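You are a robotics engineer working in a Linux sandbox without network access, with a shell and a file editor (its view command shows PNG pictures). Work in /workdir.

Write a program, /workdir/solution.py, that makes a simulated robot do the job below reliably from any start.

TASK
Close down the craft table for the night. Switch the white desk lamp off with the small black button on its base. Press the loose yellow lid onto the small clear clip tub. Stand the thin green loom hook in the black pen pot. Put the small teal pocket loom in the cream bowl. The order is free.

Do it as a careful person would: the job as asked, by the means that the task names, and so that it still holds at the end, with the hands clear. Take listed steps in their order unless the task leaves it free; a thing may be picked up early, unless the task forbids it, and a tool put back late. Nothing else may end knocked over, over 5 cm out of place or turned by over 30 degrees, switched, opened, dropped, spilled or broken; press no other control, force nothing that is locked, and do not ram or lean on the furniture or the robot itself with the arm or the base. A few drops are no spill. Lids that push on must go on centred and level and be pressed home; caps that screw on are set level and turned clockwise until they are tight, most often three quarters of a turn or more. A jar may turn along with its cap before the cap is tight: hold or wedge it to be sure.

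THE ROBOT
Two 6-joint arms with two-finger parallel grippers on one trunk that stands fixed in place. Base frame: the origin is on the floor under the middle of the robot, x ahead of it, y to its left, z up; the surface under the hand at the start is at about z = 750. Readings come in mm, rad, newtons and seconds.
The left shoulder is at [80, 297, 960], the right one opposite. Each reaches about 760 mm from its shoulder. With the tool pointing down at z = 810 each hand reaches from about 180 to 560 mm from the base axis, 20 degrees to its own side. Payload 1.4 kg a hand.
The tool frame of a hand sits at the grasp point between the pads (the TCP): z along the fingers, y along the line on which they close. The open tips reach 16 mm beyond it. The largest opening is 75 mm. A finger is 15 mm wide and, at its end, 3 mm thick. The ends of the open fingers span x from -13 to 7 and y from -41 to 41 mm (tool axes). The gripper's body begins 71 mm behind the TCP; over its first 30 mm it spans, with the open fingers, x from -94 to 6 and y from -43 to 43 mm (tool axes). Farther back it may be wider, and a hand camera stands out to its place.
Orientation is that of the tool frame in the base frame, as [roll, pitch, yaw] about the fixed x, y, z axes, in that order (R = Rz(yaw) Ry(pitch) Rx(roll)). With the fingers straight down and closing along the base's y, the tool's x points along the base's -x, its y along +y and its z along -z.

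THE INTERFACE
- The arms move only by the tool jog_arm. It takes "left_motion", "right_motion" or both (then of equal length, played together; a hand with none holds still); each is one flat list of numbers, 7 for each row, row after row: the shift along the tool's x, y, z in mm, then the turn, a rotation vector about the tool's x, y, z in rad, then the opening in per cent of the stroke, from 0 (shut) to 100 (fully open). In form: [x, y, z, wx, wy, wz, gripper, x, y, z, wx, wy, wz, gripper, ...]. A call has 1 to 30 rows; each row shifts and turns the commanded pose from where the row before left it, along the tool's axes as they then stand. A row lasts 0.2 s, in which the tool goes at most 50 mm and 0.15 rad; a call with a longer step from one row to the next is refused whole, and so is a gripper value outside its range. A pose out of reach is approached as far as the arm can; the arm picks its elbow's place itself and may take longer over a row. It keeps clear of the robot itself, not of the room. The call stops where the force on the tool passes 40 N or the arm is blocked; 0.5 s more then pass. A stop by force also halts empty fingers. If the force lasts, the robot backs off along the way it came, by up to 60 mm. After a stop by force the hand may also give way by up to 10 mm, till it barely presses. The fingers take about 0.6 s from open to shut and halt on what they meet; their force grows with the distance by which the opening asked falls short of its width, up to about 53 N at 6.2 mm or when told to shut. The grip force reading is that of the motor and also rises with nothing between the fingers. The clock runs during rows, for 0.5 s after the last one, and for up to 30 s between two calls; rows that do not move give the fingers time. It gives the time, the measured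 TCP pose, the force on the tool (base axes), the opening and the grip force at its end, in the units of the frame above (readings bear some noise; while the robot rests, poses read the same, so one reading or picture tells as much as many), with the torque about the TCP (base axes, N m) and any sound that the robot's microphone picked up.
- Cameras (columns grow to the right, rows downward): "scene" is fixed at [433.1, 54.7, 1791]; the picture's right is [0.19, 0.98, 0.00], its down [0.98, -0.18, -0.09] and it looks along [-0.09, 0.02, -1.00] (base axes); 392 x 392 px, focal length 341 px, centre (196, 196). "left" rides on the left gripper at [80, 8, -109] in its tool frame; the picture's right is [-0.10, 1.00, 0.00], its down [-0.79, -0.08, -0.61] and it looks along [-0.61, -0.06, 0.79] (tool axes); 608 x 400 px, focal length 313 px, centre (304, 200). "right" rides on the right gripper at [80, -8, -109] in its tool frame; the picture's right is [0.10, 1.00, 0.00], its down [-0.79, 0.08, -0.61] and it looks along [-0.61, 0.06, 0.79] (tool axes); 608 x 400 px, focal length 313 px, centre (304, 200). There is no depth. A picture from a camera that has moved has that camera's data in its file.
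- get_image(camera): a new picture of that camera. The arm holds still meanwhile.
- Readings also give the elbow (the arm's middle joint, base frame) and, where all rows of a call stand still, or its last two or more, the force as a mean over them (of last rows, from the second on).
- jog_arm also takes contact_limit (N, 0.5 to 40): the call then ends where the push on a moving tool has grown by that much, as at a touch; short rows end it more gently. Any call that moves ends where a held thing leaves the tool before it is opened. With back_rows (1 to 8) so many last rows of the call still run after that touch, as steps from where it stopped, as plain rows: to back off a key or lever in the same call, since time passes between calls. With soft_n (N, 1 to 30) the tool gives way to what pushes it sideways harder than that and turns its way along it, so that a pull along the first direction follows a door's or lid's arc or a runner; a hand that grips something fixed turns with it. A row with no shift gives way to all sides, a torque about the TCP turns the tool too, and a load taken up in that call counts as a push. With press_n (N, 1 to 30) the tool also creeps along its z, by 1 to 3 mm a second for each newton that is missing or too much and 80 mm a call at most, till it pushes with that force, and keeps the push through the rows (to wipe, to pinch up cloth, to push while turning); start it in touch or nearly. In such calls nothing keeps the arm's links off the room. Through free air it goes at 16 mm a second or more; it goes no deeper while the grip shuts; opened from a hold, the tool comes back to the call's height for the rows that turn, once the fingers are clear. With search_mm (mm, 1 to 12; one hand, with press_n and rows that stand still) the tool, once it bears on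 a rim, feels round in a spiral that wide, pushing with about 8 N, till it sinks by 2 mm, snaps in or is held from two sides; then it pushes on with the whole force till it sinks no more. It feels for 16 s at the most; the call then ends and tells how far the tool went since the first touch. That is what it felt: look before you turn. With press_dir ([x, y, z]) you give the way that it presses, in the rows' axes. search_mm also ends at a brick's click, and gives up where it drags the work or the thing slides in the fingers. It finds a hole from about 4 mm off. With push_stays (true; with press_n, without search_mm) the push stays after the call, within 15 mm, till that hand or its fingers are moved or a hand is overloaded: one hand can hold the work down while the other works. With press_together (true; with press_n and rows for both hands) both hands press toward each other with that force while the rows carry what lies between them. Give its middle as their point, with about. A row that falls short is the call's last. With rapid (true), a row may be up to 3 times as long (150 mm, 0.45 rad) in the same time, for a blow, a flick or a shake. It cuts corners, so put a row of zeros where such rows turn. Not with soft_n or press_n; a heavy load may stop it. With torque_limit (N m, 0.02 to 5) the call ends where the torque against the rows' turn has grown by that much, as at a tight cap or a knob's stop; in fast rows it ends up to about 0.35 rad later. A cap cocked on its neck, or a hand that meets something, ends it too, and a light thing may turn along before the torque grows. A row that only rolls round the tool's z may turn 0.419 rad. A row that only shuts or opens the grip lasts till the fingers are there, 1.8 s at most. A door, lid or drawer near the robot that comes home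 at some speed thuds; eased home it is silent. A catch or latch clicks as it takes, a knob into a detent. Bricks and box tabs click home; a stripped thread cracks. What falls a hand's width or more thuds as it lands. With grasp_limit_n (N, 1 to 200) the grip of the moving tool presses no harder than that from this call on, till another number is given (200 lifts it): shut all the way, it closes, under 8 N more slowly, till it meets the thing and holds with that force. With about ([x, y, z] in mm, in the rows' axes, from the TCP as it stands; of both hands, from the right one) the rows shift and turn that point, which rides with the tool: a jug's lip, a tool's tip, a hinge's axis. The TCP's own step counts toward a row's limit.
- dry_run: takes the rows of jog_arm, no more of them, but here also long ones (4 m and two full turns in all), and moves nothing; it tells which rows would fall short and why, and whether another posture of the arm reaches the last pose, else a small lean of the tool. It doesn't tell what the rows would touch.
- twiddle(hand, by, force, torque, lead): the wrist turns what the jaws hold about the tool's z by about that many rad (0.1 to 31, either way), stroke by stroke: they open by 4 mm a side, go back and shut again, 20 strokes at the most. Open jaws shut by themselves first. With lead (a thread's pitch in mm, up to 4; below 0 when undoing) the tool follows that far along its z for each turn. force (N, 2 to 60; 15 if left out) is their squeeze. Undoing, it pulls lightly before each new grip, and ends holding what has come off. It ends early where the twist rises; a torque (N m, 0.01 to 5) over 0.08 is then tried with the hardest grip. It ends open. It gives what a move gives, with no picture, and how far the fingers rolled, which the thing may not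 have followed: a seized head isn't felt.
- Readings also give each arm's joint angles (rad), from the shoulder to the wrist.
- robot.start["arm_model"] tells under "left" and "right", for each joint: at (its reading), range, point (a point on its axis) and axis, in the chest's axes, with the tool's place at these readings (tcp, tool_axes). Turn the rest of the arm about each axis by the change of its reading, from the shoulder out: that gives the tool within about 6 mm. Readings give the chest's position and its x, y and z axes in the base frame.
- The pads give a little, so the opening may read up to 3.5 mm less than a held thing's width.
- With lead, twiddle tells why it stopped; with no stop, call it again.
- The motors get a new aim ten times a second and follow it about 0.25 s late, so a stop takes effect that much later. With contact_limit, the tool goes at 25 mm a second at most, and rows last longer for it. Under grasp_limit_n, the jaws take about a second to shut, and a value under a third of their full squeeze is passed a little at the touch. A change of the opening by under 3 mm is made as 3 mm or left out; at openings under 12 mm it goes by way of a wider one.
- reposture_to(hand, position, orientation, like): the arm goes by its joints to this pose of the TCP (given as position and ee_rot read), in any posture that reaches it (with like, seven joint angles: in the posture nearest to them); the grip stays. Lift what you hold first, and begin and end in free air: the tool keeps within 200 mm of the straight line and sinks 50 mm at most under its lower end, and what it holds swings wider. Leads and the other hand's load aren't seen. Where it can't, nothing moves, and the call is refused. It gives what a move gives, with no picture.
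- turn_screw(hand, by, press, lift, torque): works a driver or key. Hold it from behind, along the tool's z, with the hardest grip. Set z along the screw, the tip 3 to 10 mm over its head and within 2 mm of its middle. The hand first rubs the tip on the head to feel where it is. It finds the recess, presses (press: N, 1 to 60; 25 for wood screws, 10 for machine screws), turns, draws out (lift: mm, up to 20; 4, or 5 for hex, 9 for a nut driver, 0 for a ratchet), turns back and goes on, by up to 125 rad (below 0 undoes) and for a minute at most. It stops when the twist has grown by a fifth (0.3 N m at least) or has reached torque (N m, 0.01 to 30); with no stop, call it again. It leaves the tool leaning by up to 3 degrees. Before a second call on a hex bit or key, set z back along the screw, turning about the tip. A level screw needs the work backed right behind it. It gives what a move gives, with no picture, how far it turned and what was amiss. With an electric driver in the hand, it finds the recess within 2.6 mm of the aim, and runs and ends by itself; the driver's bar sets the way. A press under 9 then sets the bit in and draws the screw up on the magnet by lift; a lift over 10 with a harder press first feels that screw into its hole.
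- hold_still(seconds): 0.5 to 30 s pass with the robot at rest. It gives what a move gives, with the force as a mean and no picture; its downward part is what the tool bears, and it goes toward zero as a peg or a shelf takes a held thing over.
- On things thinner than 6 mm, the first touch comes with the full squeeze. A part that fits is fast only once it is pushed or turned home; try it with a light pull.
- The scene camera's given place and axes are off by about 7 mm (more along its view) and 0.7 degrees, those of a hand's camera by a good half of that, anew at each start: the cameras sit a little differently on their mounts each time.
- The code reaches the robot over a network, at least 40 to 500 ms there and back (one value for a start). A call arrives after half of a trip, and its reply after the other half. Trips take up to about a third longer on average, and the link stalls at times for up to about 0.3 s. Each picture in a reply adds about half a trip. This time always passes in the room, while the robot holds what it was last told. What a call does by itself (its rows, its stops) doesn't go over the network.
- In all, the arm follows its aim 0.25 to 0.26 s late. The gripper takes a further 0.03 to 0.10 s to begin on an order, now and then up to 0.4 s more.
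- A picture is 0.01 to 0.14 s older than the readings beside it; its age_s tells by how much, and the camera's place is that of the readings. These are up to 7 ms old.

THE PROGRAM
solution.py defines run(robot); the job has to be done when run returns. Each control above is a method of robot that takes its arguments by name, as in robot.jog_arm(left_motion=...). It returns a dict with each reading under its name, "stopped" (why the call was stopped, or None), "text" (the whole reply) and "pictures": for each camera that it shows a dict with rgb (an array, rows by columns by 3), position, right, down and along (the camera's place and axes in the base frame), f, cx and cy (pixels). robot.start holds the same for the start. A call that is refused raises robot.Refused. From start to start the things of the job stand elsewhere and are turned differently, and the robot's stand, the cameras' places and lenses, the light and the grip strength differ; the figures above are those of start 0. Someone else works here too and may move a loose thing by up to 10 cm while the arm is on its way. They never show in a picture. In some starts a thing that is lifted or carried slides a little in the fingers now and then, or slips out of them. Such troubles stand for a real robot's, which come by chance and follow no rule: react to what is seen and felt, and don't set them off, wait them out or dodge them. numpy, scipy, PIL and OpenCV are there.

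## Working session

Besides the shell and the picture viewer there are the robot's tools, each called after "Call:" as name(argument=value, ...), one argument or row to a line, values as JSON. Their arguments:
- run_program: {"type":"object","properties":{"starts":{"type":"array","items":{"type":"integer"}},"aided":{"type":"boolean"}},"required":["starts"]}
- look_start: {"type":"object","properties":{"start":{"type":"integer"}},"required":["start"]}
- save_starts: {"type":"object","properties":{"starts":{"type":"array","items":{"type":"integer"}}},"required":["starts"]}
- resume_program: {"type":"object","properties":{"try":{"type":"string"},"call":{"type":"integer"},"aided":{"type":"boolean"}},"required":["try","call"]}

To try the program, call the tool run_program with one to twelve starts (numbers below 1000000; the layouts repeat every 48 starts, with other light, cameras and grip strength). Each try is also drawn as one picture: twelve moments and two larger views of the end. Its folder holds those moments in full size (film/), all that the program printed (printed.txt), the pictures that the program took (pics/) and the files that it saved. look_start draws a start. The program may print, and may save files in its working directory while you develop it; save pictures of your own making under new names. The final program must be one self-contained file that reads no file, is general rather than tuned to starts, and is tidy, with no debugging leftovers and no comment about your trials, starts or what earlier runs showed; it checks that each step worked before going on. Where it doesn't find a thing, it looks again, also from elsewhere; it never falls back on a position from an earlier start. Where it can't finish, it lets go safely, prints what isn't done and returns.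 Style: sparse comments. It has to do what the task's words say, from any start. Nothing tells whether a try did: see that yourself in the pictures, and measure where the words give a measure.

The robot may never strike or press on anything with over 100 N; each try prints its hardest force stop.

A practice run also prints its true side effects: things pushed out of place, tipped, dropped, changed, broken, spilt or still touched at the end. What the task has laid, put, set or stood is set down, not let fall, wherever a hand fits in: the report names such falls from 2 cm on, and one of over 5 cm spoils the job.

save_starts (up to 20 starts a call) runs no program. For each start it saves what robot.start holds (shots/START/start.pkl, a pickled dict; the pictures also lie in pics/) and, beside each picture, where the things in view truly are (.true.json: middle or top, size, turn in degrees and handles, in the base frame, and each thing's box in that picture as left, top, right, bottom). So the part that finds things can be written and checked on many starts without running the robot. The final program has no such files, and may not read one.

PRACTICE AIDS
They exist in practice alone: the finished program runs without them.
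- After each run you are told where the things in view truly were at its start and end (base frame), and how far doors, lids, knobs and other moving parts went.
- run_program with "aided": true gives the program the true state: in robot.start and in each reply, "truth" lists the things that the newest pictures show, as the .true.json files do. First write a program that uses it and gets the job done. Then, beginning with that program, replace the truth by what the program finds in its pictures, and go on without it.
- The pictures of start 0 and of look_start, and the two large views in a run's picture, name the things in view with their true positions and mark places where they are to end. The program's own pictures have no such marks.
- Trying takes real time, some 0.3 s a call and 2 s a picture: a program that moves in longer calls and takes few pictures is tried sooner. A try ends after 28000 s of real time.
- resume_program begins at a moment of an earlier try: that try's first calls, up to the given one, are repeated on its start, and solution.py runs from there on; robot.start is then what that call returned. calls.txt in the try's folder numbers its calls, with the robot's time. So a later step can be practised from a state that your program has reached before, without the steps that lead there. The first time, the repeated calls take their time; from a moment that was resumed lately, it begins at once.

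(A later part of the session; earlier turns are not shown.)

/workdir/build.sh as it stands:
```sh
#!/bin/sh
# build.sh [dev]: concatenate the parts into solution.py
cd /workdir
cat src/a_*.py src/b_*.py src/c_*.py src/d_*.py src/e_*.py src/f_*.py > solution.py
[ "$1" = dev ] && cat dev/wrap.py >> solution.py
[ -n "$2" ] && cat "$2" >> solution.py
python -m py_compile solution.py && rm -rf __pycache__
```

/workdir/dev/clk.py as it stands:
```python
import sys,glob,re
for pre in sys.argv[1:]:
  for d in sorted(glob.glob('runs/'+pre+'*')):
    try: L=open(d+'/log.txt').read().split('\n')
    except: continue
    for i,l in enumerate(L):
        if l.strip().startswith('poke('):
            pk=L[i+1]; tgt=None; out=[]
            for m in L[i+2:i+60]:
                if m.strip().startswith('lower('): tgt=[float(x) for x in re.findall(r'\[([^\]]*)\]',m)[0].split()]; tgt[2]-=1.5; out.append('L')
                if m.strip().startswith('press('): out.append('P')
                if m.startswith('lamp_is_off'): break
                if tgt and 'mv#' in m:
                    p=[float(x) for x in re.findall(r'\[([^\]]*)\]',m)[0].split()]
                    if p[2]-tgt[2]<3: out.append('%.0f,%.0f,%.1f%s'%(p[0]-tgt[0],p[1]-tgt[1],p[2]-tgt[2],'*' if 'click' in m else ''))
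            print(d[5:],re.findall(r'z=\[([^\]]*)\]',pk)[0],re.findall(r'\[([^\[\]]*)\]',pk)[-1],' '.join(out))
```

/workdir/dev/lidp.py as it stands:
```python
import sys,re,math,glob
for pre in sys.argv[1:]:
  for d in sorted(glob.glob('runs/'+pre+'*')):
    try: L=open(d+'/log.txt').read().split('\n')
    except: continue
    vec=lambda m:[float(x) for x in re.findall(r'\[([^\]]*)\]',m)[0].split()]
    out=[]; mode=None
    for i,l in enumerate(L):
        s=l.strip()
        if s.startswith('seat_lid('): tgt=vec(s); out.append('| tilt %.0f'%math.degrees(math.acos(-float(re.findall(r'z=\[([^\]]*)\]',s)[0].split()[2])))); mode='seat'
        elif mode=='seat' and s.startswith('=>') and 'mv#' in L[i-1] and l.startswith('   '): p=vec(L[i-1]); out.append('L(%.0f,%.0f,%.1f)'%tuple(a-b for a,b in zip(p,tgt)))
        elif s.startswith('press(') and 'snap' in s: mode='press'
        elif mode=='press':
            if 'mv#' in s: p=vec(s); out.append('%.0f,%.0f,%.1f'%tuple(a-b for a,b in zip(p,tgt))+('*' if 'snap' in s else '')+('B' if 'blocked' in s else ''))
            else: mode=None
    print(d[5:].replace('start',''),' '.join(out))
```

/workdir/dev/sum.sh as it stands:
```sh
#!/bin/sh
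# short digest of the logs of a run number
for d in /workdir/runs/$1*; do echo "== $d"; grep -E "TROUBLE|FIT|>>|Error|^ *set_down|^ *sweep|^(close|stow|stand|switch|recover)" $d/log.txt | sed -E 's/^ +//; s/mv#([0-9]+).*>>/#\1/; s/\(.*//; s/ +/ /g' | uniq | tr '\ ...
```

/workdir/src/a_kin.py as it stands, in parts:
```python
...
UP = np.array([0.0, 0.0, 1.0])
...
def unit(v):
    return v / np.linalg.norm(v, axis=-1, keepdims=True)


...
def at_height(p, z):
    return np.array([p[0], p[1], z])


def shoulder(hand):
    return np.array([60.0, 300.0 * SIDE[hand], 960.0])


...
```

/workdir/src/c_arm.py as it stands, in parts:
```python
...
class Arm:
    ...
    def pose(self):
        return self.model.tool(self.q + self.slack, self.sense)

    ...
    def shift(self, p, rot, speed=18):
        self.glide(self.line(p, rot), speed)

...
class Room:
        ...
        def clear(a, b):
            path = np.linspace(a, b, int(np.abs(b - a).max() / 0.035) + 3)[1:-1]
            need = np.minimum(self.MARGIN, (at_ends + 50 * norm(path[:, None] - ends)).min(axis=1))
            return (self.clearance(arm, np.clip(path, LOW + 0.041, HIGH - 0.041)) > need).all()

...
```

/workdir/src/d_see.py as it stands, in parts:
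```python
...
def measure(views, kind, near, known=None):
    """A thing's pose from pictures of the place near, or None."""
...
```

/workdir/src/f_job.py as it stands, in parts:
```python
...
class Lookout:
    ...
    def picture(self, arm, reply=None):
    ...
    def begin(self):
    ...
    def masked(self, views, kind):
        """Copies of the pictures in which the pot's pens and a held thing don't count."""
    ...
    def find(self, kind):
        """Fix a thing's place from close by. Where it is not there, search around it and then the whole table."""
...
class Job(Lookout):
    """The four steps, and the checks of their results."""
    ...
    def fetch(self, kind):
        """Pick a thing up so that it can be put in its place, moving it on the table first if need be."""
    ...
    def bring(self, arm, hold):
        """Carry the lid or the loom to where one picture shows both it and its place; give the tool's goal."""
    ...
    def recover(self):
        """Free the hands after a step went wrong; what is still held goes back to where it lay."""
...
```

Call:
run_program(
  starts=[35,33,7,31,8,16],
)

```text
start 35: the program ran to its end; ended at 458 s after 259 calls; force stops 0; side effects: none; picture: runs/026_start35/film.png
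truly, at the start (base frame, mm): clip tub middle [618.0, 130.0, 765.0], turned -57.0 degrees; spare loom hook middle [474.0, 267.0, 753.0], turned -125.0 degrees; pen pot top [415.0, 26.0, 754.0], turned -110.0 degrees; pocket loom middle [532.0, -46.0, 761.0], turned -97.0 degrees; sorting bowl top [281.0, -66.0, 757.0], turned 180.0 degrees; pencil middle [394.0, 50.0, 839.0], turned -48.0 degrees; pen middle [387.0, 20.0, 825.0], turned 10.0 degrees; loom hook middle [245.0, -445.0, 753.0], turned 3.0 degrees; blue band on the pegs middle [357.0, -485.0, 767.0]; marker pen middle [423.0, 41.0, 821.0], turned -3.0 degrees; unfinished fishtail bracelet middle [328.0, -498.0, 754.0]; pink band woven into the fishtail middle [357.0, -486.0, 761.0]; pen middle [405.0, 0.0, 825.0], turned 72.0 degrees; pen middle [443.0, 30.0, 825.0], turned -174.0 degrees; pencil middle [436.0, 2.0, 839.0], turned 131.0 degrees; pen pot middle [415.0, 26.0, 799.0], turned -110.0 degrees
truly, at the end (base frame, mm): desk lamp switch middle [745.0, -202.0, 772.0], slid to -0.0 (shut 0.0, open 2.0); clip tub middle [622.0, 129.0, 765.0], turned -57.0 degrees; spare loom hook middle [424.0, 27.0, 816.0], turned -154.0 degrees; pen pot top [415.0, 26.0, 754.0], turned -110.0 degrees; pocket loom middle [281.0, -66.0, 775.0], turned -103.0 degrees; sorting bowl top [281.0, -66.0, 757.0], turned 180.0 degrees; loom hook middle [245.0, -445.0, 753.0], turned 3.0 degrees; blue band on the pegs middle [357.0, -485.0, 767.0]; unfinished fishtail bracelet middle [328.0, -498.0, 754.0]; peg loom middle [444.0, -419.0, 761.0], turned 36.0 degrees; loose pink loom band middle [163.0, -554.0, 751.0]; flame loom bracelet middle [491.0, -468.0, 756.0]; blue and white loom bracelet middle [454.0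, -527.0, 757.0]; harlequin loom bracelet middle [474.0, -536.0, 762.0]; sorting bowl middle [281.0, -66.0, 769.0], turned 180.0 degrees; rainbow loom bracelet middle [495.0, -495.0, 753.0]
truly, parts that move: desk lamp switch slides from 0 (shut) to 2 (open) mm: -0 at the start, -0 to 1 on the way, -0 at the end; band drawer slides from 0 (shut) to 280 (open) mm: 0 at the start, 0 to 0 on the way, 0 at the end
Once more, since the loom has been moved.
All done.

start 33: the program ran to its end; ended at 484 s after 275 calls; force stops 0; side effects: none; picture: runs/026_start33/film.png
truly, at the start (base frame, mm): clip tub middle [657.0, 22.0, 765.0], turned 53.0 degrees; spare loom hook middle [457.0, 171.0, 753.0], turned -99.0 degrees; pen pot top [344.0, 37.0, 754.0], turned 98.0 degrees; pocket loom middle [575.0, -122.0, 761.0], turned -141.0 degrees; sorting bowl top [425.0, -121.0, 757.0], turned -134.0 degrees; pencil middle [314.0, 49.0, 839.0], turned -21.0 degrees; pen middle [341.0, 65.0, 825.0], turned -80.0 degrees; pen middle [366.0, 55.0, 825.0], turned -142.0 degrees; pencil middle [373.0, 25.0, 839.0], turned 160.0 degrees; pen middle [321.0, 20.0, 825.0], turned 34.0 degrees; marker pen middle [344.0, 20.0, 821.0], turned -155.0 degrees; pen pot middle [344.0, 37.0, 799.0], turned 98.0 degrees; loom hook middle [245.0, -516.0, 753.0], turned 3.0 degrees; blue band on the pegs middle [357.0, -556.0, 767.0]; unfinished fishtail bracelet middle [328.0, -569.0, 754.0]; pink band woven into the fishtail middle [357.0, -556.0, 761.0]
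truly, at the end (base frame, mm): desk lamp switch middle [745.0, -273.0, 772.0], slid to -0.0 (shut 0.0, open 2.0); clip tub middle [665.0, 20.0, 765.0], turned 58.0 degrees; spare loom hook middle [332.0, 34.0, 807.0], turned 89.0 degrees; pen pot top [344.0, 37.0, 754.0], turned 98.0 degrees; pocket loom middle [428.0, -119.0, 776.0], turned -165.0 degrees; sorting bowl top [427.0, -120.0, 757.0], turned -134.0 degrees; loom hook middle [245.0, -516.0, 753.0], turned 3.0 degrees; blue band on the pegs middle [357.0, -556.0, 767.0]; pink band woven into the fishtail middle [357.0, -556.0, 761.0]; unfinished fishtail bracelet middle [328.0, -569.0, 754.0]; peg loom middle [444.0, -490.0, 761.0], turned 36.0 degrees; pen middle [341.0, 65.0, 825.0], turned -80.0 degrees; pencil middle [314.0, 49.0, 839.0], turned -21.0 degrees; pen middle [366.0, 55.0, 825.0], turned -142.0 degrees; loose pink loom band middle [163.0, -625.0, 751.0]; loose pink loom band middle [149.0, -625.0, 752.0]
truly, parts that move: desk lamp switch slides from 0 (shut) to 2 (open) mm: -0 at the start, -0 to 0.6 on the way, -0 at the end; band drawer slides from 0 (shut) to 280 (open) mm: 0 at the start, 0 to 0 on the way, 0 at the end
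Once more, since the lid cannot be brought to its place as it is held.
Once more, since a move was cut short.
All done.

start 7: the program ran to its end; ended at 416 s after 268 calls; force stops 0; side effects: none; picture: runs/026_start7/film.png
truly, at the start (base frame, mm): desk lamp switch middle [745.0, -344.0, 772.0], slid to -0.0 (shut 0.0, open 2.0); clip tub middle [658.0, -60.0, 765.0], turned -131.0 degrees; spare loom hook middle [450.0, -30.0, 753.0], turned -36.0 degrees; pen pot top [255.0, -108.0, 754.0], turned -134.0 degrees; pocket loom middle [542.0, -155.0, 761.0], turned 88.0 degrees; sorting bowl top [396.0, -91.0, 757.0], turned -137.0 degrees; pencil middle [246.0, -78.0, 839.0], turned -72.0 degrees; pencil middle [264.0, -139.0, 839.0], turned 107.0 degrees; pen middle [227.0, -102.0, 825.0], turned -14.0 degrees; marker pen middle [268.0, -98.0, 821.0], turned -28.0 degrees; pen middle [282.0, -116.0, 825.0], turned 162.0 degrees; pen middle [235.0, -128.0, 825.0], turned 48.0 degrees; pen pot middle [255.0, -108.0, 799.0], turned -134.0 degrees; sorting bowl middle [396.0, -91.0, 769.0], turned -137.0 degrees; band drawer middle [404.0, -150.0, 651.0], slid to 0.0 (shut 0.0, open 280.0); peg loom middle [444.0, -561.0, 761.0], turned 36.0 degrees
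truly, at the end (base frame, mm): desk lamp switch middle [745.0, -344.0, 772.0], slid to -0.0 (shut 0.0, open 2.0); clip tub middle [658.0, -58.0, 765.0], turned -137.0 degrees; spare loom hook middle [256.0, -96.0, 810.0], turned -112.0 degrees; pen pot top [255.0, -108.0, 754.0], turned -134.0 degrees; pocket loom middle [397.0, -89.0, 776.0], turned 45.0 degrees; sorting bowl top [396.0, -90.0, 757.0], turned -138.0 degrees; pencil middle [264.0, -139.0, 839.0], turned 107.0 degrees; pen middle [235.0, -128.0, 825.0], turned 48.0 degrees; pen middle [282.0, -116.0, 825.0], turned 162.0 degrees; pen middle [227.0, -102.0, 825.0], turned -14.0 degrees; marker pen middle [268.0, -98.0, 821.0], turned -28.0 degrees; pencil middle [246.0, -78.0, 839.0], turned -72.0 degrees; pen pot middle [255.0, -108.0, 799.0], turned -134.0 degrees; loom hook middle [245.0, -587.0, 753.0], turned 3.0 degrees; blue band on the pegs middle [357.0, -627.0, 767.0]; peg loom middle [444.0, -561.0, 761.0], turned 36.0 degrees
truly, parts that move: desk lamp switch slides from 0 (shut) to 2 (open) mm: -0 at the start, -0 to 0.7 on the way, -0 at the end; band drawer slides from 0 (shut) to 280 (open) mm: 0 at the start, 0 to 0 on the way, 0 at the end
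All done.

start 31: the program ran to its end; ended at 468 s after 276 calls; force stops 0; side effects: none; picture: runs/026_start31/film.png
truly, at the start (base frame, mm): desk lamp switch middle [768.0, 392.0, 772.0], slid to -0.0 (shut 0.0, open 2.0); clip tub middle [382.0, 325.0, 765.0], turned 39.0 degrees; spare loom hook middle [401.0, 94.0, 753.0], turned 78.0 degrees; pen pot top [479.0, -21.0, 754.0], turned -142.0 degrees; pocket loom middle [623.0, 155.0, 761.0], turned 101.0 degrees; sorting bowl top [610.0, -134.0, 757.0], turned -49.0 degrees; pen middle [452.0, -11.0, 825.0], turned -22.0 degrees; pen middle [457.0, -38.0, 825.0], turned 40.0 degrees; pencil middle [474.0, 10.0, 839.0], turned -80.0 degrees; pencil middle [484.0, -53.0, 839.0], turned 99.0 degrees; marker pen middle [494.0, -12.0, 821.0], turned -35.0 degrees; pen middle [505.0, -32.0, 825.0], turned 154.0 degrees; pen pot middle [479.0, -21.0, 799.0], turned -142.0 degrees; box lid middle [360.0, 757.0, 957.0], turned -37.0 degrees; gift box middle [360.0, 757.0, 908.0], turned -37.0 degrees; top right chest drawer middle [333.0, 809.0, 735.0], slid to 0.0 (shut 0.0, open 343.0)
truly, at the end (base frame, mm): spare loom hook middle [478.0, -29.0, 807.0], turned 156.0 degrees; pen pot top [479.0, -21.0, 754.0], turned -142.0 degrees; pocket loom middle [610.0, -135.0, 776.0], turned -179.0 degrees; sorting bowl top [610.0, -134.0, 757.0], turned -49.0 degrees; lid middle [392.0, 331.0, 778.0], turned -52.0 degrees; pencil middle [484.0, -53.0, 839.0], turned 99.0 degrees; pen middle [457.0, -38.0, 825.0], turned 40.0 degrees; pen middle [452.0, -11.0, 825.0], turned -22.0 degrees; pen middle [505.0, -32.0, 825.0], turned 155.0 degrees; pencil middle [474.0, 10.0, 839.0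], turned -80.0 degrees; pen pot middle [479.0, -21.0, 799.0], turned -142.0 degrees; marker pen middle [494.0, -12.0, 821.0], turned -35.0 degrees
truly, parts that move: desk lamp switch slides from 0 (shut) to 2 (open) mm: -0 at the start, -0 to 1.3 on the way, -0 at the end; top right chest drawer slides from 0 (shut) to 343 (open) mm: 0 at the start, 0 to 0 on the way, 0 at the end; band drawer slides from 0 (shut) to 280 (open) mm: 0 at the start, 0 to 0 on the way, 0 at the end
All done.

start 8: the program ran to its end; ended at 337 s after 189 calls; force stops 0; side effects: none; picture: runs/026_start8/film.png
truly, at the start (base frame, mm): desk lamp switch middle [770.0, -117.0, 772.0], slid to -0.0 (shut 0.0, open 2.0); clip tub middle [505.0, 114.0, 765.0], turned 59.0 degrees; spare loom hook middle [329.0, -16.0, 753.0], turned 4.0 degrees; pen pot top [256.0, -162.0, 754.0], turned -141.0 degrees; pocket loom middle [441.0, -195.0, 761.0], turned -116.0 degrees; sorting bowl top [364.0, -438.0, 757.0], turned -104.0 degrees; pencil middle [261.0, -194.0, 839.0], turned 100.0 degrees; pencil middle [251.0, -131.0, 839.0], turned -79.0 degrees; pen middle [282.0, -173.0, 825.0], turned 155.0 degrees; pen middle [233.0, -179.0, 825.0], turned 41.0 degrees; marker pen middle [270.0, -153.0, 821.0], turned -35.0 degrees; pen middle [229.0, -153.0, 825.0], turned -21.0 degrees; pen pot middle [256.0, -162.0, 799.0], turned -141.0 degrees; sorting bowl middle [364.0, -438.0, 769.0], turned -104.0 degrees; band drawer middle [392.0, -220.0, 651.0], slid to 0.0 (shut 0.0, open 280.0); lid middle [590.0, -50.0, 755.0], turned -90.0 degrees
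truly, at the end (base frame, mm): desk lamp switch middle [770.0, -117.0, 772.0], slid to -0.0 (shut 0.0, open 2.0); spare loom hook middle [265.0, -168.0, 813.0], turned -170.0 degrees; pocket loom middle [365.0, -438.0, 776.0], turned 150.0 degrees; sorting bowl top [364.0, -438.0, 757.0], turned -104.0 degrees; pencil middle [261.0, -194.0, 839.0], turned 100.0 degrees; pen middle [233.0, -179.0, 825.0], turned 41.0 degrees; pen middle [282.0, -173.0, 825.0], turned 155.0 degrees; sorting bowl middle [364.0, -438.0, 769.0], turned -104.0 degrees; pen middle [229.0, -153.0, 825.0], turned -21.0 degrees; marker pen middle [270.0, -153.0, 821.0], turned -46.0 degrees; pencil middle [251.0, -131.0, 839.0], turned -79.0 degrees; pen pot middle [256.0, -162.0, 799.0], turned -141.0 degrees; lid middle [508.0, 117.0, 778.0], turned -78.0 degrees
truly, parts that move: desk lamp switch slides from 0 (shut) to 2 (open) mm: -0 at the start, -0 to 1 on the way, -0 at the end; band drawer slides from 0 (shut) to 280 (open) mm: 0 at the start, 0 to 0 on the way, 0 at the end
All done.

start 16: the program ran to its end; ended at 371 s after 200 calls; force stops 0; side effects: none; picture: runs/026_start16/film.png
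truly, at the start (base frame, mm): desk lamp switch middle [670.0, 133.0, 772.0], slid to -0.0 (shut 0.0, open 2.0); clip tub middle [400.0, 348.0, 765.0], turned -87.0 degrees; spare loom hook middle [284.0, 254.0, 753.0], turned -157.0 degrees; pen pot top [250.0, 71.0, 754.0], turned -83.0 degrees; pocket loom middle [351.0, 64.0, 761.0], turned -128.0 degrees; sorting bowl top [242.0, -89.0, 757.0], turned -92.0 degrees; pencil middle [221.0, 83.0, 839.0], turned -21.0 degrees; pen middle [273.0, 87.0, 825.0], turned -147.0 degrees; marker pen middle [250.0, 88.0, 821.0], turned 23.0 degrees; pencil middle [279.0, 59.0, 839.0], turned 158.0 degrees; pen middle [228.0, 53.0, 825.0], turned 37.0 degrees; loom hook middle [488.0, -392.0, 753.0], turned 48.0 degrees; pen pot middle [250.0, 71.0, 799.0], turned -83.0 degrees; pen middle [252.0, 43.0, 825.0], turned 99.0 degrees; loose blue loom band middle [415.0, -550.0, 751.0]; loose blue loom band middle [394.0, -571.0, 751.0]
truly, at the end (base frame, mm): clip tub middle [402.0, 349.0, 765.0], turned -87.0 degrees; spare loom hook middle [260.0, 75.0, 816.0], turned -119.0 degrees; pen pot top [250.0, 71.0, 754.0], turned -83.0 degrees; pocket loom middle [244.0, -93.0, 775.0], turned 117.0 degrees; sorting bowl top [242.0, -89.0, 757.0], turned -92.0 degrees; lid middle [402.0, 349.0, 778.0], turned -116.0 degrees; pencil middle [221.0, 83.0, 839.0], turned -21.0 degrees; pen middle [273.0, 87.0, 825.0], turned -147.0 degrees; loom hook middle [488.0, -392.0, 753.0], turned 48.0 degrees; marker pen middle [250.0, 88.0, 821.0], turned 12.0 degrees; kitchen scale middle [250.0, -600.0, 759.0], turned -90.0 degrees; pencil middle [279.0, 59.0, 839.0], turned 158.0 degrees; loose blue loom band middle [394.0, -571.0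, 751.0]; sorting bowl middle [242.0, -89.0, 769.0], turned -92.0 degrees; pen middle [228.0, 53.0, 825.0], turned 37.0 degrees; pen pot middle [250.0, 71.0, 799.0], turned -83.0 degrees
truly, parts that move: desk lamp switch slides from 0 (shut) to 2 (open) mm: -0 at the start, -0 to 0.4 on the way, -0 at the end
All done.
```

```bash
cd /workdir; python dev/lidp.py 026; python dev/clk.py 026 | cut -c1-250; sh dev/sum.sh 026 700; grep -n -B12 -A6 "cut short" runs/026_start33/log.txt | sed -E 's/ +/ /g' | cut -c1-260 | head -50
```

```text
026_16 | tilt 20 L(2,-1,1.6) 1,0,0.9 1,0,0.6 -0,-0,-0.7* 1,-0,0.2
026_31 | tilt 28 L(2,0,5.0) L(2,1,4.7) L(6,1,5.1) L(3,1,5.2) 2,2,4.9 2,2,4.1 1,2,3.6 -1,2,2.0 -4,3,-0.7 -8,3,-5.6 2,4,0.9 | tilt 22 L(2,1,0.4) 2,1,0.0 1,1,-0.6 0,2,-1.0 -0,2,-2.2* 1,1,-0.8
026_33 | tilt 49 L(3,-2,1.1) 2,-1,-2.4 7,-2,3.5B | tilt 52 L(1,-2,2.3) 0,1,-0.2 -2,2,-4.1 3,-1,3.1B | tilt 41 L(1,-1,1.8) -3,1,-1.8 -4,0,-3.9 1,-2,0.5*B
026_35 | tilt 36 L(3,-0,5.2) L(1,-1,1.2) -1,1,0.5 -2,2,-0.7 -4,3,-1.9 2,1,-0.5*B
026_7 | tilt 47 L(1,2,5.6) L(0,1,2.4) -1,1,-0.2 -3,0,-2.3 4,2,4.7B | tilt 47 L(3,1,5.0) L(-0,-0,2.9) -4,-2,-0.1 -5,-4,-2.3 2,-1,4.2B | tilt 47 L(2,-1,1.5) 1,0,-0.2 -0,1,-2.1 5,2,1.7*B
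026_8 | tilt 36 L(4,2,1.7) 3,1,-0.7 -0,2,-3.0* 2,2,-0.3
026_start16  0.68 -0.2  -0.71  7.5  0.  15.7 L -3,2,-0.9 L -4,2,1.3 L -3,-1,0.9 P -4,1,0.4 -4,2,0.6 -5,3,0.0 -6,2,0.0 -7,2,0.3 -7,3,-0.3 -8,3,-0.5 -9,3,-0.8 -12,4,-2.8* -12,5,-2.6
026_start31  0.9   0.1  -0.42 -0.   -2.97 15.7  L -0,0,1.5 P -1,0,0.5 -1,2,-0.3 -2,1,-2.4 -2,1,-2.7 -2,-0,-3.5 -3,-0,-3.2 -3,-1,-3.7 -3,-0,-4.7* -3,0,-2.2
026_start33  0.82  0.04 -0.57  7.5  0.  15.7 L -1,-0,1.9 P -1,-1,0.6 -2,-1,-0.6 -1,-1,-1.1 -1,-1,-1.1 -0,-1,-0.6 -1,-2,-1.5 -1,-2,-1.4* 0,-2,-0.4
026_start35  0.81  0.1  -0.57  7.5  0.  15.7 L -5,0,0.5 L -0,1,0.8 P -1,1,-0.4 -1,1,-1.2 -1,2,-1.4 -1,1,-1.2 -1,1,-1.8* 1,2,-0.1
026_start7  0.82 -0.05 -0.57  7.5  0.  15.7 L -0,-0,-0.8 P -0,-1,-0.4 -0,-1,-0.9 -1,-0,-1.5 -0,0,-1.0 -1,1,-0.9 -1,1,-1.6* 0,1,-0.4
026_start8  0.88  0.23 -0.42 -0.    2.97 15.7  L -1,-1,1.8 P -2,-0,0.5 -2,-0,-0.9 -3,1,-2.1 -3,1,-2.0 -3,1,-2.2 -3,2,-3.3* -2,2,-1.2
== /workdir/runs/026_start16
sweep;switch_off;#67 None ['heard: click'];FIT [[0.44 0.45 0.5 0.55], [0.5 0.91 0.97 0.99], 192];close_tub;FIT [[-0.57 0.07 -0.86], -0.45, 4.21];FIT [[-1.08 0.35 -0.37], -0.04, 4.37];#112 None ['heard: snap'];stow_loom;FIT [[ -3.49 0.32 -17.87], 22.98, 41.21];stand_hook;set_down;FIT 694;

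== /workdir/runs/026_start31
sweep;switch_off;#52 None ['heard: click'];FIT [[0.52 0.55 0.59 0.67], [0.55 0.91 1. 1.02], 192];close_tub;FIT [[ 1.97 -0.43 -1.33], 0.14, 2.73];FIT [[ 0.96 -0.19 -0.71], 0.71, 1.95];FIT [[ 2.31 -0.08 0.95], -6.17, 9.65];FIT [[ 1.98 -0.12 1.06], -5.84, 9.37];#161 None ['heard: snap'];stow_loom;set_down;FIT [[-0.86 0.26 -8.04], 13.48, 27.21];stand_hook;set_down;FIT [[ 0. -0.32 0. ], [ 9.5 109.06]];FIT 30;

== /workdir/runs/026_start33
sweep;switch_off;#50 None ['heard: click'];FIT [[0.51 0.52 0.54 0.62], [0.56 0.92 0.98 1. ], 192];close_tub;TROUBLE the lid cannot be brought to its place as it is held;recover;set_down;close_tub;#82 None ["right hand out of reach, approached as far as the arm can: row 4 ;TROUBLE a move was cut short;recover;close_tub;set_down;FIT [[ 5.1 -0.25 -3.66], 1.63, 6.79];FIT [[ 4.06 -0.15 -3.28], 1.75, 6.51];#147 stopped in row 2 ;FIT [[ 5.2 -0.31 -3.65], 1.76, 6.94];FIT [[ 7.88 -0.42 -6.16], 4.51, 12.89];#178 stopped in row 2 ;FIT [[ 6.64 -0.48 -3.15], -5.46, 13.03];FIT [[ 4.54 -0.21 -2.48], -5.47, 12.76];#208 stopped in row 1 ;stow_loom;FIT [[ 2.17 0.68 -1.16], -0.38, 2.38];stand_hook;FIT [[0. 0.2

== /workdir/runs/026_start35
sweep;switch_off;#59 None ['heard: click'];FIT [[0.5 0.51 0.53 0.59], [0.55 0.91 0.97 0.99], 192];close_tub;set_down;FIT [[ 5.13 -0.3 -2.39], -0.64, 3.76];FIT [[ 2.15 -0.23 -0.97], 0.19, 1.90];FIT [[ 3.61 -0.12 -1.87], -0.69, 2.73];FIT [[ 1.65 -0.08 -0.8 ], 0.07, 1.27];#162 stopped in row 1 ;stow_loom;TROUBLE the loom has been moved;recover;stow_loom;FIT [[ 2.58 0.46 -6.08], 8.57, 18.65];stand_hook;set_down;FIT [[ 0. -0.08 0. ], [ 2.07 106.41]];FIT 578;

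== /workdir/runs/026_start7
sweep;switch_off;#49 None ['heard: click'];FIT [[0.5 0.51 0.53 0.6 ], [0.56 0.91 0.97 1. ], 192];close_tub;FIT [[ 3.24 0.4 -1.13], -0.37, 2.60];FIT [[ 4.73 0.07 -1.39], -0.58, 3.98];#121 stopped in row 1 ;FIT [[ 4.19 0.37 -1.25], 0.28, 2.72];FIT [[ 5.8 0.32 -1.58], 0.14, 3.89];#174 stopped in row 1 ;FIT [[ 4.54 0.47 -1.2 ], -1.29, 3.35];FIT [[ 4.82 0.11 -1.31], -1.16, 4.16];#203 stopped in row 1 ;stow_loom;FIT [[ 2.57 0.42 -0.92], -0.38, 2.77];stand_hook;FIT [[0. 0.27 0. ], [ 3.26 119.9 ]];FIT 540;

== /workdir/runs/026_start8
sweep;switch_off;#48 None ['heard: click'];FIT [[0.51 0.53 0.56 0.61], [0.55 0.85 0.97 1. ], 192];close_tub;FIT [[ 1.67 -0.09 -2.27], 0.21, 3.51];FIT [[ 1.07 0.01 -1.93], 0.68, 3.38];#95 None ['heard: snap'];stow_loom;FIT [[ 1.13 0.07 -3.13], -1.51, 3.81];stand_hook;set_down;FIT [[ 0. -0.28 0. ], [ 4.83 116.58]];FIT 612;

181- look(tub, [654.62 28.45], []) #79
182- mv#80 r t165 [626.4 -1. 832.8] F [ 4.9 1.7 -1.3] o74.8 g0 lag [ 0 0 0 0 -2 -12]
183- pic 21 right ties 6 slack [-0.6 0.3 0.4 0.5 0.4 0.3]
184- => [view] 4.7s
185- measure([view], tub, [654.62 28.45]) #81
186- => [655.28 28.16 0. ] 0.0s
187- => True 4.8s
188- fetch(lid) #81
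189- find(lid) #81
190- inspect(lid, [658.75 -95.08]) #81
191- look(lid, [658.75 -95.08], []) #81
192- mv#82 r t168 [644.3 -77.7 866.5] F [-2.1 -0.3 0.2] o74.8 g0 lag [0 0 0 0 0 0] >> None ["right hand out of reach, approached as far as the arm can: row 4 (row 4: the arm can't take that pose from this posture; short by 28.0 mm and 0.052 rad)"]
193: TROUBLE a move was cut short
194: TROUBLE a move was cut short
195: TROUBLE a move was cut short
196: TROUBLE a move was cut short
197: TROUBLE a move was cut short
198-recover() #82
199-tub_is_closed() #82
200- => False 0.0s
201-close_tub() #82
202- find(tub) #82
203- inspect(tub, [655.28 28.16]) #82
```

```bash
cd /workdir; awk '/seat_lid/{c++} c==1' runs/026_start31/log.txt | sed -E 's/ +/ /g; s/F \[[^]]*\] //; s/R\(z=[^)]*\)//; s/o6[0-9.]* g[0-9]* //; s/mv#[0-9]* . t[0-9]* //' | cut -c1-100 | head -72 | paste - - | column -t -s$'\t'; grep -A3 "measure(\[view\], tub" runs/026_start31/log.txt | grep "=> \[ *[0-9]" | head
```

```text
    => [392.88 321.23   0.  ] 0.1s
   => [393.28 321.     0.  ] 0.0s
   => [401.02 325.69   0.  ] 0.0sbash: column: command not found
```

```bash
cd /workdir; awk '/seat_lid/{c++} c==1' runs/026_start31/log.txt | sed -E 's/ +/ /g; s/F \[[^]]*\] //; s/R\(z=[^)]*\)//; s/o6[0-9.]* g[0-9]* //; s/mv#[0-9]* . t[0-9]* //' | cut -c1-100 | head -66 | paste - - 
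```

```text
 seat_lid(left, [391.5 321. 791.31], ) #80	 [387.3 321.4 804.5] lag [ -6 11 3 -11 -5 -9]
 settle(left, [391.5 321. 802.31], , 0.80) #81	 [390.4 321.5 801.4] lag [ -2 10 -10 -10 1 -6]
 [393.1 321.2 803. ] lag [-3 2 -7 -3 -9 0]	 [391.1 320. 801.7] lag [-4 -4 1 4 -5 -8]
 [389.1 321.5 801.2] lag [ -7 -7 -15 4 1 -4]	 [389.9 320.4 801.8] lag [ -7 4 -16 -2 -9 -6]
 [392.6 321. 802.5] lag [ -9 6 -18 -2 -8 2]	 lower(left, [391.5 321. 787.31], ) #87
 [392.1 321.7 801.7] lag [ -5 13 -16 1 -1 0]	 [392.5 321.7 799.8] lag [ 0 11 -3 -3 4 4]
 [391.9 321.2 798.1] lag [ 1 12 -4 -1 4 3]	 [390.7 320.8 796.2] lag [ 0 15 -6 -2 2 -1]
 [391.1 320.6 796. ] lag [ -5 21 -6 -10 -4 -7]	 [392.5 321.1 795.8] lag [ -8 26 -3 -12 -11 -8]
 [393. 321. 796.3] lag [ -6 2 -10 0 -2 -3]	 => 8.50 7.6s
 [394.5 321.5 801.8] lag [ -8 -14 -15 15 -9 -6]	 settle(left, [389.31 320.86 802.31], , 0.80) #95
 [390.5 320.1 804.9] lag [-10 -8 1 7 -9 -4]	 [388.3 322.3 801.8] lag [-4 10 -3 -1 -1 -4]
 [387.9 321.4 801.3] lag [ 2 8 -13 2 6 5]	 [390.8 321.4 803.3] lag [ 2 -7 -11 -1 1 0]
 [389.5 319.2 802.5] lag [-5 7 -6 7 -5 -4]	 [389. 320.4 802.1] lag [-9 6 -2 0 0 1]
 lower(left, [389.31 320.86 787.31], ) #101	 [388.6 321.1 801.2] lag [-8 15 -2 -7 -8 -9]
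 [389.3 320.6 798.8] lag [-5 13 -2 -7 -5 -4]	 [389.8 321. 796.6] lag [-6 14 -6 4 1 1]
 [392.4 321. 796.3] lag [-1 13 -8 4 7 -6]	 [392.6 321.1 796. ] lag [-1 13 8 7 7 0]
 [392.6 321.6 795.9] lag [-2 15 9 27 2 -7]	 [392.4 321.7 795.8] lag [ -5 18 12 34 -10 1]
 [393.4 321.9 796. ] lag [-6 0 -6 7 -7 -3]	 => 8.53 14.8s
 [393.7 320.4 804. ] lag [ -9 -8 -7 5 -8 -11]	 settle(left, [394.1 321.16 802.31], , 0.80) #110
 [394.1 321.2 800.9] lag [-7 4 3 0 0 -5]	 lower(left, [394.1 321.16 787.31], ) #111
 [392.6 322.5 799.3] lag [-5 9 -1 -2 -3 6]	 [393. 322. 796.9] lag [ 2 8 -9 -10 3 4]
 [396.2 320.7 796. ] lag [-2 11 -3 5 -1 -7]	 [396.7 320.5 796.1] lag [-8 13 -6 12 -8 -4]
 [396.5 321. 796. ] lag [-9 18 2 14 -3 -1]	 [396.5 321.4 796. ] lag [-10 23 -8 30 -14 -9]
 [396.5 322. 795.9] lag [-6 25 -4 33 -9 -1]	 [397.3 321.8 796.4] lag [-9 -3 -3 8 -8 -1]
 => 8.56 16.5s	 [395.1 321.9 802.5] lag [ -3 -11 -11 8 1 2]
 settle(left, [391.5 321. 802.31], , 0.80) #120	 [391.6 321.7 802.2] lag [ -1 -11 -1 0 8 1]
 lower(left, [391.5 321. 787.31], ) #121	 [390.6 322.5 799.6] lag [ 4 6 -4 3 8 -1]
 [390.5 321.4 797.7] lag [ 5 7 -4 -3 6 0]	 [392.1 319.5 796.8] lag [ -1 8 1 -10 -7 -3]
 [394.4 320.4 796.5] lag [-7 11 1 0 -3 -2]	 [394.2 320.9 796.3] lag [-6 15 1 21 9 2]
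 [394.2 321.1 796.2] lag [-5 19 -2 31 9 1]	 [394.4 321.2 796.2] lag [-4 20 2 31 10 -1]
 [394.9 322.1 796.5] lag [ 0 -2 -7 9 9 4]	 => 8.87 13.3s
 => 4.87 76.5s	 press(left, [ 6.89 0. 16.73], [5, 9, 13, 18, 23], snap, 761.30) #129
 [393.9 322.7 796.2] lag [ 0 17 7 37 7 2]	 [393. 323. 795.4] lag [ 0 32 14 71 9 5]
```

```bash
cd /workdir; cat dev/cen.py; python dev/cen.py 01 2>&1 | cut -c1-200 | tail -30
```

```text
exec(open('dev/ld.py').read())
import re
for pre in sys.argv[1:]:
  for d in sorted(glob.glob('runs/'+pre+'*')):
    V,D=pics(d); L=open(d+'/log.txt').read().split('\n')
    for i,l in enumerate(L):
        if l.strip().startswith('see_hold') and 'Hold(lid' in l and L[i+3].strip().startswith('mv#'):
            k=int(L[i-1].split()[1]); v=V[k]; T={t['name']:t for t in v.truth} if isinstance(v.truth,list) else v.truth
            if k==0: print(T)
            m=[x for x in L[i+3:i+8] if 'settle(' in x][0]; goal=np.array([float(x) for x in re.findall(r'\[([^\]]*)\]',m)[0].split()])-11*UP
            try: true=np.array(T['lid']['centre'])-T['clip tub']['centre']
            except Exception as e: print(d,list(T)[:9],e); continue
            belief=v.tool[0]-goal+[0,0,13.3]
            print(d,'true',true,'belief',belief,'err',true-belief, L[i+1].strip(), 'z',v.tool[1][:,2]*10)
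Traceback (most recent call last):
  File "/workdir/dev/cen.py", line 8, in <module>
    k=int(L[i-1].split()[1]); v=V[k]; T={t['name']:t for t in v.truth} if isinstance(v.truth,list) else v.truth
                                                                                     ^^^^^^^
AttributeError: 'View' object has no attribute 'truth'
```

```bash
cd /workdir; cat > dev/x_c.py <<'E'
def _run(robot):
    job = Job(robot); job.begin()
    def truth(n): return np.array([t for t in robot.last["truth"] if t["name"] == n][0]["centre"])
    for i in range(4):
        try:
            job.planner.tried.clear()
            job.find("tub"); t1 = job.where["tub"][:2].copy(); arm, hold = job.fetch("lid")
            p, rot = job.bring(arm, hold); out = unit(at_height(p - shoulder(arm.hand), 0)); B = np.array([out, np.cross(UP, out), UP])
            arm.shift(p + 22 * UP, rot, 12); v = job.picture(arm)
            true = truth("lid") - truth("clip tub"); here, axes = arm.pose()
            lid = here + axes @ (-hold.p @ hold.rot); belief = lid + [0, 0, 4.75] - at_height(job.where["tub"], 765)
            t3 = measure(job.masked([v], "tub"), "tub", job.where["tub"])
            print("tilt %.0f err" % np.degrees(np.arccos(-rot[2, 2])), B @ (true - belief), "tub first", B[:2, :2] @ (t1 - job.where["tub"][:2]), "last", t3 is not None and B[:2, :2] @ (t3[:2] - job.where["tub"][:2]))
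            job.recover()
        except Trouble as e: print(e); job.recover()
E
./build.sh dev dev/x_c.py
```

```text
(no output)
```

Call:
run_program(
  starts=[7,31,35,16,14],
  aided=true,
)

```text
start 7: the program ran to its end; ended at 268 s after 148 calls; force stops 0; side effects: none; picture: runs/027_start7/film.png
truly, at the start (base frame, mm): desk lamp switch middle [745.0, -344.0, 772.0], slid to -0.0 (shut 0.0, open 2.0); clip tub middle [658.0, -60.0, 765.0], turned -131.0 degrees; spare loom hook middle [450.0, -30.0, 753.0], turned -36.0 degrees; pen pot top [255.0, -108.0, 754.0], turned -134.0 degrees; pocket loom middle [542.0, -155.0, 761.0], turned 88.0 degrees; sorting bowl top [396.0, -91.0, 757.0], turned -137.0 degrees; pencil middle [246.0, -78.0, 839.0], turned -72.0 degrees; pencil middle [264.0, -139.0, 839.0], turned 107.0 degrees; pen middle [227.0, -102.0, 825.0], turned -14.0 degrees; marker pen middle [268.0, -98.0, 821.0], turned -28.0 degrees; pen middle [282.0, -116.0, 825.0], turned 162.0 degrees; pen middle [235.0, -128.0, 825.0], turned 48.0 degrees; pen pot middle [255.0, -108.0, 799.0], turned -134.0 degrees; sorting bowl middle [396.0, -91.0, 769.0], turned -137.0 degrees; band drawer middle [404.0, -150.0, 651.0], slid to 0.0 (shut 0.0, open 280.0); peg loom middle [444.0, -561.0, 761.0], turned 36.0 degrees
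truly, at the end (base frame, mm): clip tub middle [658.0, -60.0, 765.0], turned -131.0 degrees; spare loom hook middle [450.0, -30.0, 753.0], turned -36.0 degrees; pen pot top [255.0, -108.0, 754.0], turned -134.0 degrees; pocket loom middle [542.0, -155.0, 761.0], turned 88.0 degrees; sorting bowl top [396.0, -91.0, 757.0], turned -137.0 degrees; lid middle [670.0, -174.0, 755.0], turned -137.0 degrees; C-clip middle [663.0, -73.0, 755.0], turned 43.0 degrees; C-clip middle [649.0, -70.0, 755.0], turned 179.0 degrees; C-clip middle [672.0, -63.0, 755.0], turned -65.0 degrees; C-clip middle [645.0, -57.0, 755.0], turned 59.0 degrees; C-clip middle [667.0, -50.0, 755.0], turned 110.0 degrees; C-clip middle [654.0, -47.0, 755.0], turned -35.0 degrees; desk lamp middle [802.0, -279.0, 978.0], turned 172.0 degrees; sorting bowl middle [396.0, -91.0, 769.0], turned -137.0 degrees; band drawer middle [404.0, -150.0, 651.0], slid to 0.0 (shut 0.0, open 280.0); desk lamp cord middle [889.0, -478.0, 794.0]
truly, parts that move: desk lamp switch slides from 0 (shut) to 2 (open) mm: -0 at the start, -0 to -0 on the way, -0 at the end; band drawer slides from 0 (shut) to 280 (open) mm: 0 at the start, 0 to 0 on the way, 0 at the end
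tilt 47 err [ 2.5 -0.7  1.7] tub first [ 0.8 -0.2] last [-0.  0.]
tilt 47 err [1.7 0.2 0.2] tub first [ 0.2 -0.2] last [ 0.  -0.2]
tilt 47 err [ 1.1 -0.8  0.5] tub first [ 0.1 -0.3] last [0.2 0.1]
tilt 46 err [ 1.  -0.6  0.7] tub first [ 0.1 -0.1] last [0.1 0. ]

start 31: the program ran to its end; ended at 299 s after 173 calls; force stops 0; side effects: none; picture: runs/027_start31/film.png
truly, at the start (base frame, mm): desk lamp switch middle [768.0, 392.0, 772.0], slid to -0.0 (shut 0.0, open 2.0); clip tub middle [382.0, 325.0, 765.0], turned 39.0 degrees; spare loom hook middle [401.0, 94.0, 753.0], turned 78.0 degrees; pen pot top [479.0, -21.0, 754.0], turned -142.0 degrees; pocket loom middle [623.0, 155.0, 761.0], turned 101.0 degrees; sorting bowl top [610.0, -134.0, 757.0], turned -49.0 degrees; pen middle [452.0, -11.0, 825.0], turned -22.0 degrees; pen middle [457.0, -38.0, 825.0], turned 40.0 degrees; pencil middle [474.0, 10.0, 839.0], turned -80.0 degrees; pencil middle [484.0, -53.0, 839.0], turned 99.0 degrees; marker pen middle [494.0, -12.0, 821.0], turned -35.0 degrees; pen middle [505.0, -32.0, 825.0], turned 154.0 degrees; pen pot middle [479.0, -21.0, 799.0], turned -142.0 degrees; box lid middle [360.0, 757.0, 957.0], turned -37.0 degrees; gift box middle [360.0, 757.0, 908.0], turned -37.0 degrees; top right chest drawer middle [333.0, 809.0, 735.0], slid to 0.0 (shut 0.0, open 343.0)
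truly, at the end (base frame, mm): desk lamp switch middle [768.0, 392.0, 772.0], slid to -0.0 (shut 0.0, open 2.0); clip tub middle [382.0, 325.0, 765.0], turned 39.0 degrees; spare loom hook middle [401.0, 94.0, 753.0], turned 78.0 degrees; pen pot top [479.0, -21.0, 754.0], turned -142.0 degrees; pocket loom middle [623.0, 155.0, 761.0], turned 101.0 degrees; sorting bowl top [610.0, -134.0, 757.0], turned -49.0 degrees; lid middle [600.0, 308.0, 755.0], turned -47.0 degrees; desk lamp middle [703.0, 448.0, 978.0], turned -98.0 degrees; C-clip middle [393.0, 333.0, 755.0], turned -11.0 degrees; C-clip middle [384.0, 311.0, 755.0], turned 135.0 degrees; C-clip middle [380.0, 338.0, 755.0], turned -147.0 degrees; C-clip middle [372.0, 316.0, 755.0], turned -80.0 degrees; C-clip middle [370.0, 330.0, 755.0], turned 105.0 degrees; band drawer middle [574.0, 51.0, 651.0], slid to 0.0 (shut 0.0, open 280.0); marker pen middle [494.0, -12.0, 821.0], turned -35.0 degrees; pen middle [452.0, -11.0, 825.0], turned -22.0 degrees
truly, parts that move: desk lamp switch slides from 0 (shut) to 2 (open) mm: -0 at the start, -0 to -0 on the way, -0 at the end; top right chest drawer slides from 0 (shut) to 343 (open) mm: 0 at the start, 0 to 0 on the way, 0 at the end; band drawer slides from 0 (shut) to 280 (open) mm: 0 at the start, 0 to 0 on the way, 0 at the end
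tilt 26 err [-1.5  0.7  1.7] tub first [ 0.6 -0.2] last False
tilt 28 err [ 1.3 -0.9  0.7] tub first [ 0.1 -0. ] last [-0.3  0.2]
tilt 28 err [ 2.3 -0.   0.4] tub first [ 0.2 -0.1] last False
tilt 28 err [ 1.2  0.1 -6.3] tub first [ 0.1 -0.2] last False

start 35: the program ran to its end; ended at 186 s after 82 calls; force stops 0; side effects: none; picture: runs/027_start35/film.png
truly, at the start (base frame, mm): clip tub middle [618.0, 130.0, 765.0], turned -57.0 degrees; spare loom hook middle [474.0, 267.0, 753.0], turned -125.0 degrees; pen pot top [415.0, 26.0, 754.0], turned -110.0 degrees; pocket loom middle [532.0, -46.0, 761.0], turned -97.0 degrees; sorting bowl top [281.0, -66.0, 757.0], turned 180.0 degrees; pencil middle [394.0, 50.0, 839.0], turned -48.0 degrees; pen middle [387.0, 20.0, 825.0], turned 10.0 degrees; loom hook middle [245.0, -445.0, 753.0], turned 3.0 degrees; blue band on the pegs middle [357.0, -485.0, 767.0]; marker pen middle [423.0, 41.0, 821.0], turned -3.0 degrees; unfinished fishtail bracelet middle [328.0, -498.0, 754.0]; pink band woven into the fishtail middle [357.0, -486.0, 761.0]; pen middle [405.0, 0.0, 825.0], turned 72.0 degrees; pen middle [443.0, 30.0, 825.0], turned -174.0 degrees; pencil middle [436.0, 2.0, 839.0], turned 131.0 degrees; pen pot middle [415.0, 26.0, 799.0], turned -110.0 degrees
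truly, at the end (base frame, mm): clip tub middle [618.0, 130.0, 765.0], turned -57.0 degrees; spare loom hook middle [474.0, 267.0, 753.0], turned -125.0 degrees; pen pot top [415.0, 26.0, 754.0], turned -110.0 degrees; pocket loom middle [532.0, -46.0, 761.0], turned -97.0 degrees; sorting bowl top [281.0, -66.0, 757.0], turned 180.0 degrees; lid middle [475.0, 150.0, 755.0], turned -177.0 degrees; pencil middle [394.0, 50.0, 839.0], turned -48.0 degrees; marker pen middle [423.0, 41.0, 821.0], turned -3.0 degrees; pen middle [443.0, 30.0, 825.0], turned -174.0 degrees; pen pot middle [415.0, 26.0, 799.0], turned -110.0 degrees; pen middle [387.0, 20.0, 825.0], turned 10.0 degrees; pencil middle [436.0, 2.0, 839.0], turned 131.0 degrees; pen middle [405.0, 0.0, 825.0], turned 72.0 degrees; C-clip middle [611.0, 141.0, 755.0], turned -176.0 degrees; loom hook middle [245.0, -445.0, 753.0], turned 3.0 degrees; blue band on the pegs middle [357.0, -485.0, 767.0]
truly, parts that move: desk lamp switch slides from 0 (shut) to 2 (open) mm: -0 at the start, -0 to -0 on the way, -0 at the end; band drawer slides from 0 (shut) to 280 (open) mm: 0 at the start, 0 to 0 on the way, 0 at the end
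the lid is not where it was
the lid is not where it was
the lid is not where it was
the lid is not where it was

start 16: the program ran to its end; ended at 335 s after 170 calls; force stops 0; side effects: none; picture: runs/027_start16/film.png
truly, at the start (base frame, mm): desk lamp switch middle [670.0, 133.0, 772.0], slid to -0.0 (shut 0.0, open 2.0); clip tub middle [400.0, 348.0, 765.0], turned -87.0 degrees; spare loom hook middle [284.0, 254.0, 753.0], turned -157.0 degrees; pen pot top [250.0, 71.0, 754.0], turned -83.0 degrees; pocket loom middle [351.0, 64.0, 761.0], turned -128.0 degrees; sorting bowl top [242.0, -89.0, 757.0], turned -92.0 degrees; pencil middle [221.0, 83.0, 839.0], turned -21.0 degrees; pen middle [273.0, 87.0, 825.0], turned -147.0 degrees; marker pen middle [250.0, 88.0, 821.0], turned 23.0 degrees; pencil middle [279.0, 59.0, 839.0], turned 158.0 degrees; pen middle [228.0, 53.0, 825.0], turned 37.0 degrees; loom hook middle [488.0, -392.0, 753.0], turned 48.0 degrees; pen pot middle [250.0, 71.0, 799.0], turned -83.0 degrees; pen middle [252.0, 43.0, 825.0], turned 99.0 degrees; loose blue loom band middle [415.0, -550.0, 751.0]; loose blue loom band middle [394.0, -571.0, 751.0]
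truly, at the end (base frame, mm): clip tub middle [400.0, 348.0, 765.0], turned -87.0 degrees; spare loom hook middle [284.0, 254.0, 753.0], turned -157.0 degrees; pen pot top [250.0, 71.0, 754.0], turned -83.0 degrees; pocket loom middle [351.0, 64.0, 761.0], turned -128.0 degrees; sorting bowl top [242.0, -89.0, 757.0], turned -92.0 degrees; lid middle [496.0, 197.0, 755.0], turned -91.0 degrees; C-clip middle [401.0, 334.0, 755.0], turned -137.0 degrees; C-clip middle [412.0, 342.0, 755.0], turned 88.0 degrees; C-clip middle [389.0, 340.0, 755.0], turned 103.0 degrees; C-clip middle [411.0, 355.0, 755.0], turned -21.0 degrees; C-clip middle [388.0, 354.0, 755.0], turned 9.0 degrees; C-clip middle [399.0, 361.0, 755.0], turned 154.0 degrees; desk lamp middle [664.0, 219.0, 978.0], turned -143.0 degrees; pen middle [273.0, 87.0, 825.0], turned -147.0 degrees; pencil middle [279.0, 59.0, 839.0], turned 158.0 degrees; marker pen middle [250.0, 88.0, 821.0], turned 23.0 degrees
truly, parts that move: desk lamp switch slides from 0 (shut) to 2 (open) mm: -0 at the start, -0 to -0 on the way, -0 at the end
tilt 28 err [ 2.7 -1.2 -0.1] tub first [-0.1  0.1] last [-0.5  0.3]
tilt 28 err [ 0.8 -0.6 -0.7] tub first [-0.2  0.2] last [-0.2  0.2]
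tilt 28 err [ 3.  -0.8  0.1] tub first [0.3 0.3] last [-0.5  0.1]
tilt 28 err [ 0.8 -0.  -0.9] tub first [-0.   0.1] last [-0.2  0.2]

start 14: the program ran to its end; ended at 280 s after 153 calls; force stops 0; side effects: none; picture: runs/027_start14/film.png
truly, at the start (base frame, mm): desk lamp switch middle [720.0, 83.0, 772.0], slid to -0.0 (shut 0.0, open 2.0); clip tub middle [384.0, 131.0, 765.0], turned -176.0 degrees; spare loom hook middle [236.0, 131.0, 753.0], turned -120.0 degrees; pen pot top [214.0, -101.0, 754.0], turned -166.0 degrees; pocket loom middle [457.0, 51.0, 761.0], turned -177.0 degrees; sorting bowl top [351.0, -212.0, 757.0], turned -110.0 degrees; pencil middle [222.0, -70.0, 839.0], turned -104.0 degrees; pen middle [233.0, -122.0, 825.0], turned 130.0 degrees; marker pen middle [231.0, -99.0, 821.0], turned -59.0 degrees; pen middle [193.0, -81.0, 825.0], turned -46.0 degrees; pen middle [186.0, -107.0, 825.0], turned 16.0 degrees; pen pot middle [214.0, -101.0, 799.0], turned -166.0 degrees; sorting bowl middle [351.0, -212.0, 769.0], turned -110.0 degrees; C-clip middle [390.0, 143.0, 755.0], turned -80.0 degrees; C-clip middle [397.0, 132.0, 755.0], turned 65.0 degrees; lid middle [540.0, 150.0, 755.0], turned -90.0 degrees
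truly, at the end (base frame, mm): clip tub middle [384.0, 131.0, 765.0], turned -176.0 degrees; spare loom hook middle [236.0, 131.0, 753.0], turned -120.0 degrees; pen pot top [214.0, -101.0, 754.0], turned -166.0 degrees; pocket loom middle [457.0, 51.0, 761.0], turned -177.0 degrees; sorting bowl top [351.0, -212.0, 757.0], turned -110.0 degrees; lid middle [541.0, 148.0, 755.0], turned -89.0 degrees; C-clip middle [390.0, 143.0, 755.0], turned -80.0 degrees; C-clip middle [376.0, 142.0, 755.0], turned 14.0 degrees; C-clip middle [378.0, 119.0, 755.0], turned -1.0 degrees; C-clip middle [370.0, 130.0, 755.0], turned 134.0 degrees; desk lamp middle [714.0, 169.0, 978.0], turned -143.0 degrees; sorting bowl middle [351.0, -212.0, 769.0], turned -110.0 degrees; pen middle [233.0, -122.0, 825.0], turned 130.0 degrees; pen middle [186.0, -107.0, 825.0], turned 16.0 degrees; marker pen middle [231.0, -99.0, 821.0], turned -59.0 degrees; pencil middle [222.0, -70.0, 839.0], turned -104.0 degrees
truly, parts that move: desk lamp switch slides from 0 (shut) to 2 (open) mm: -0 at the start, -0 to -0 on the way, -0 at the end
tilt 20 err [ 0.1  0.2 -0.5] tub first [-1.9 -1.5] last False
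tilt 20 err [ 1.  -0.3 -1. ] tub first [-0.4 -0.3] last False
tilt 20 err [ 0.7 -0.8 -0.5] tub first [-0.4  0.1] last False
tilt 19 err [ 1.9  0.4 -1.4] tub first [-0.5  0.1] last False
```

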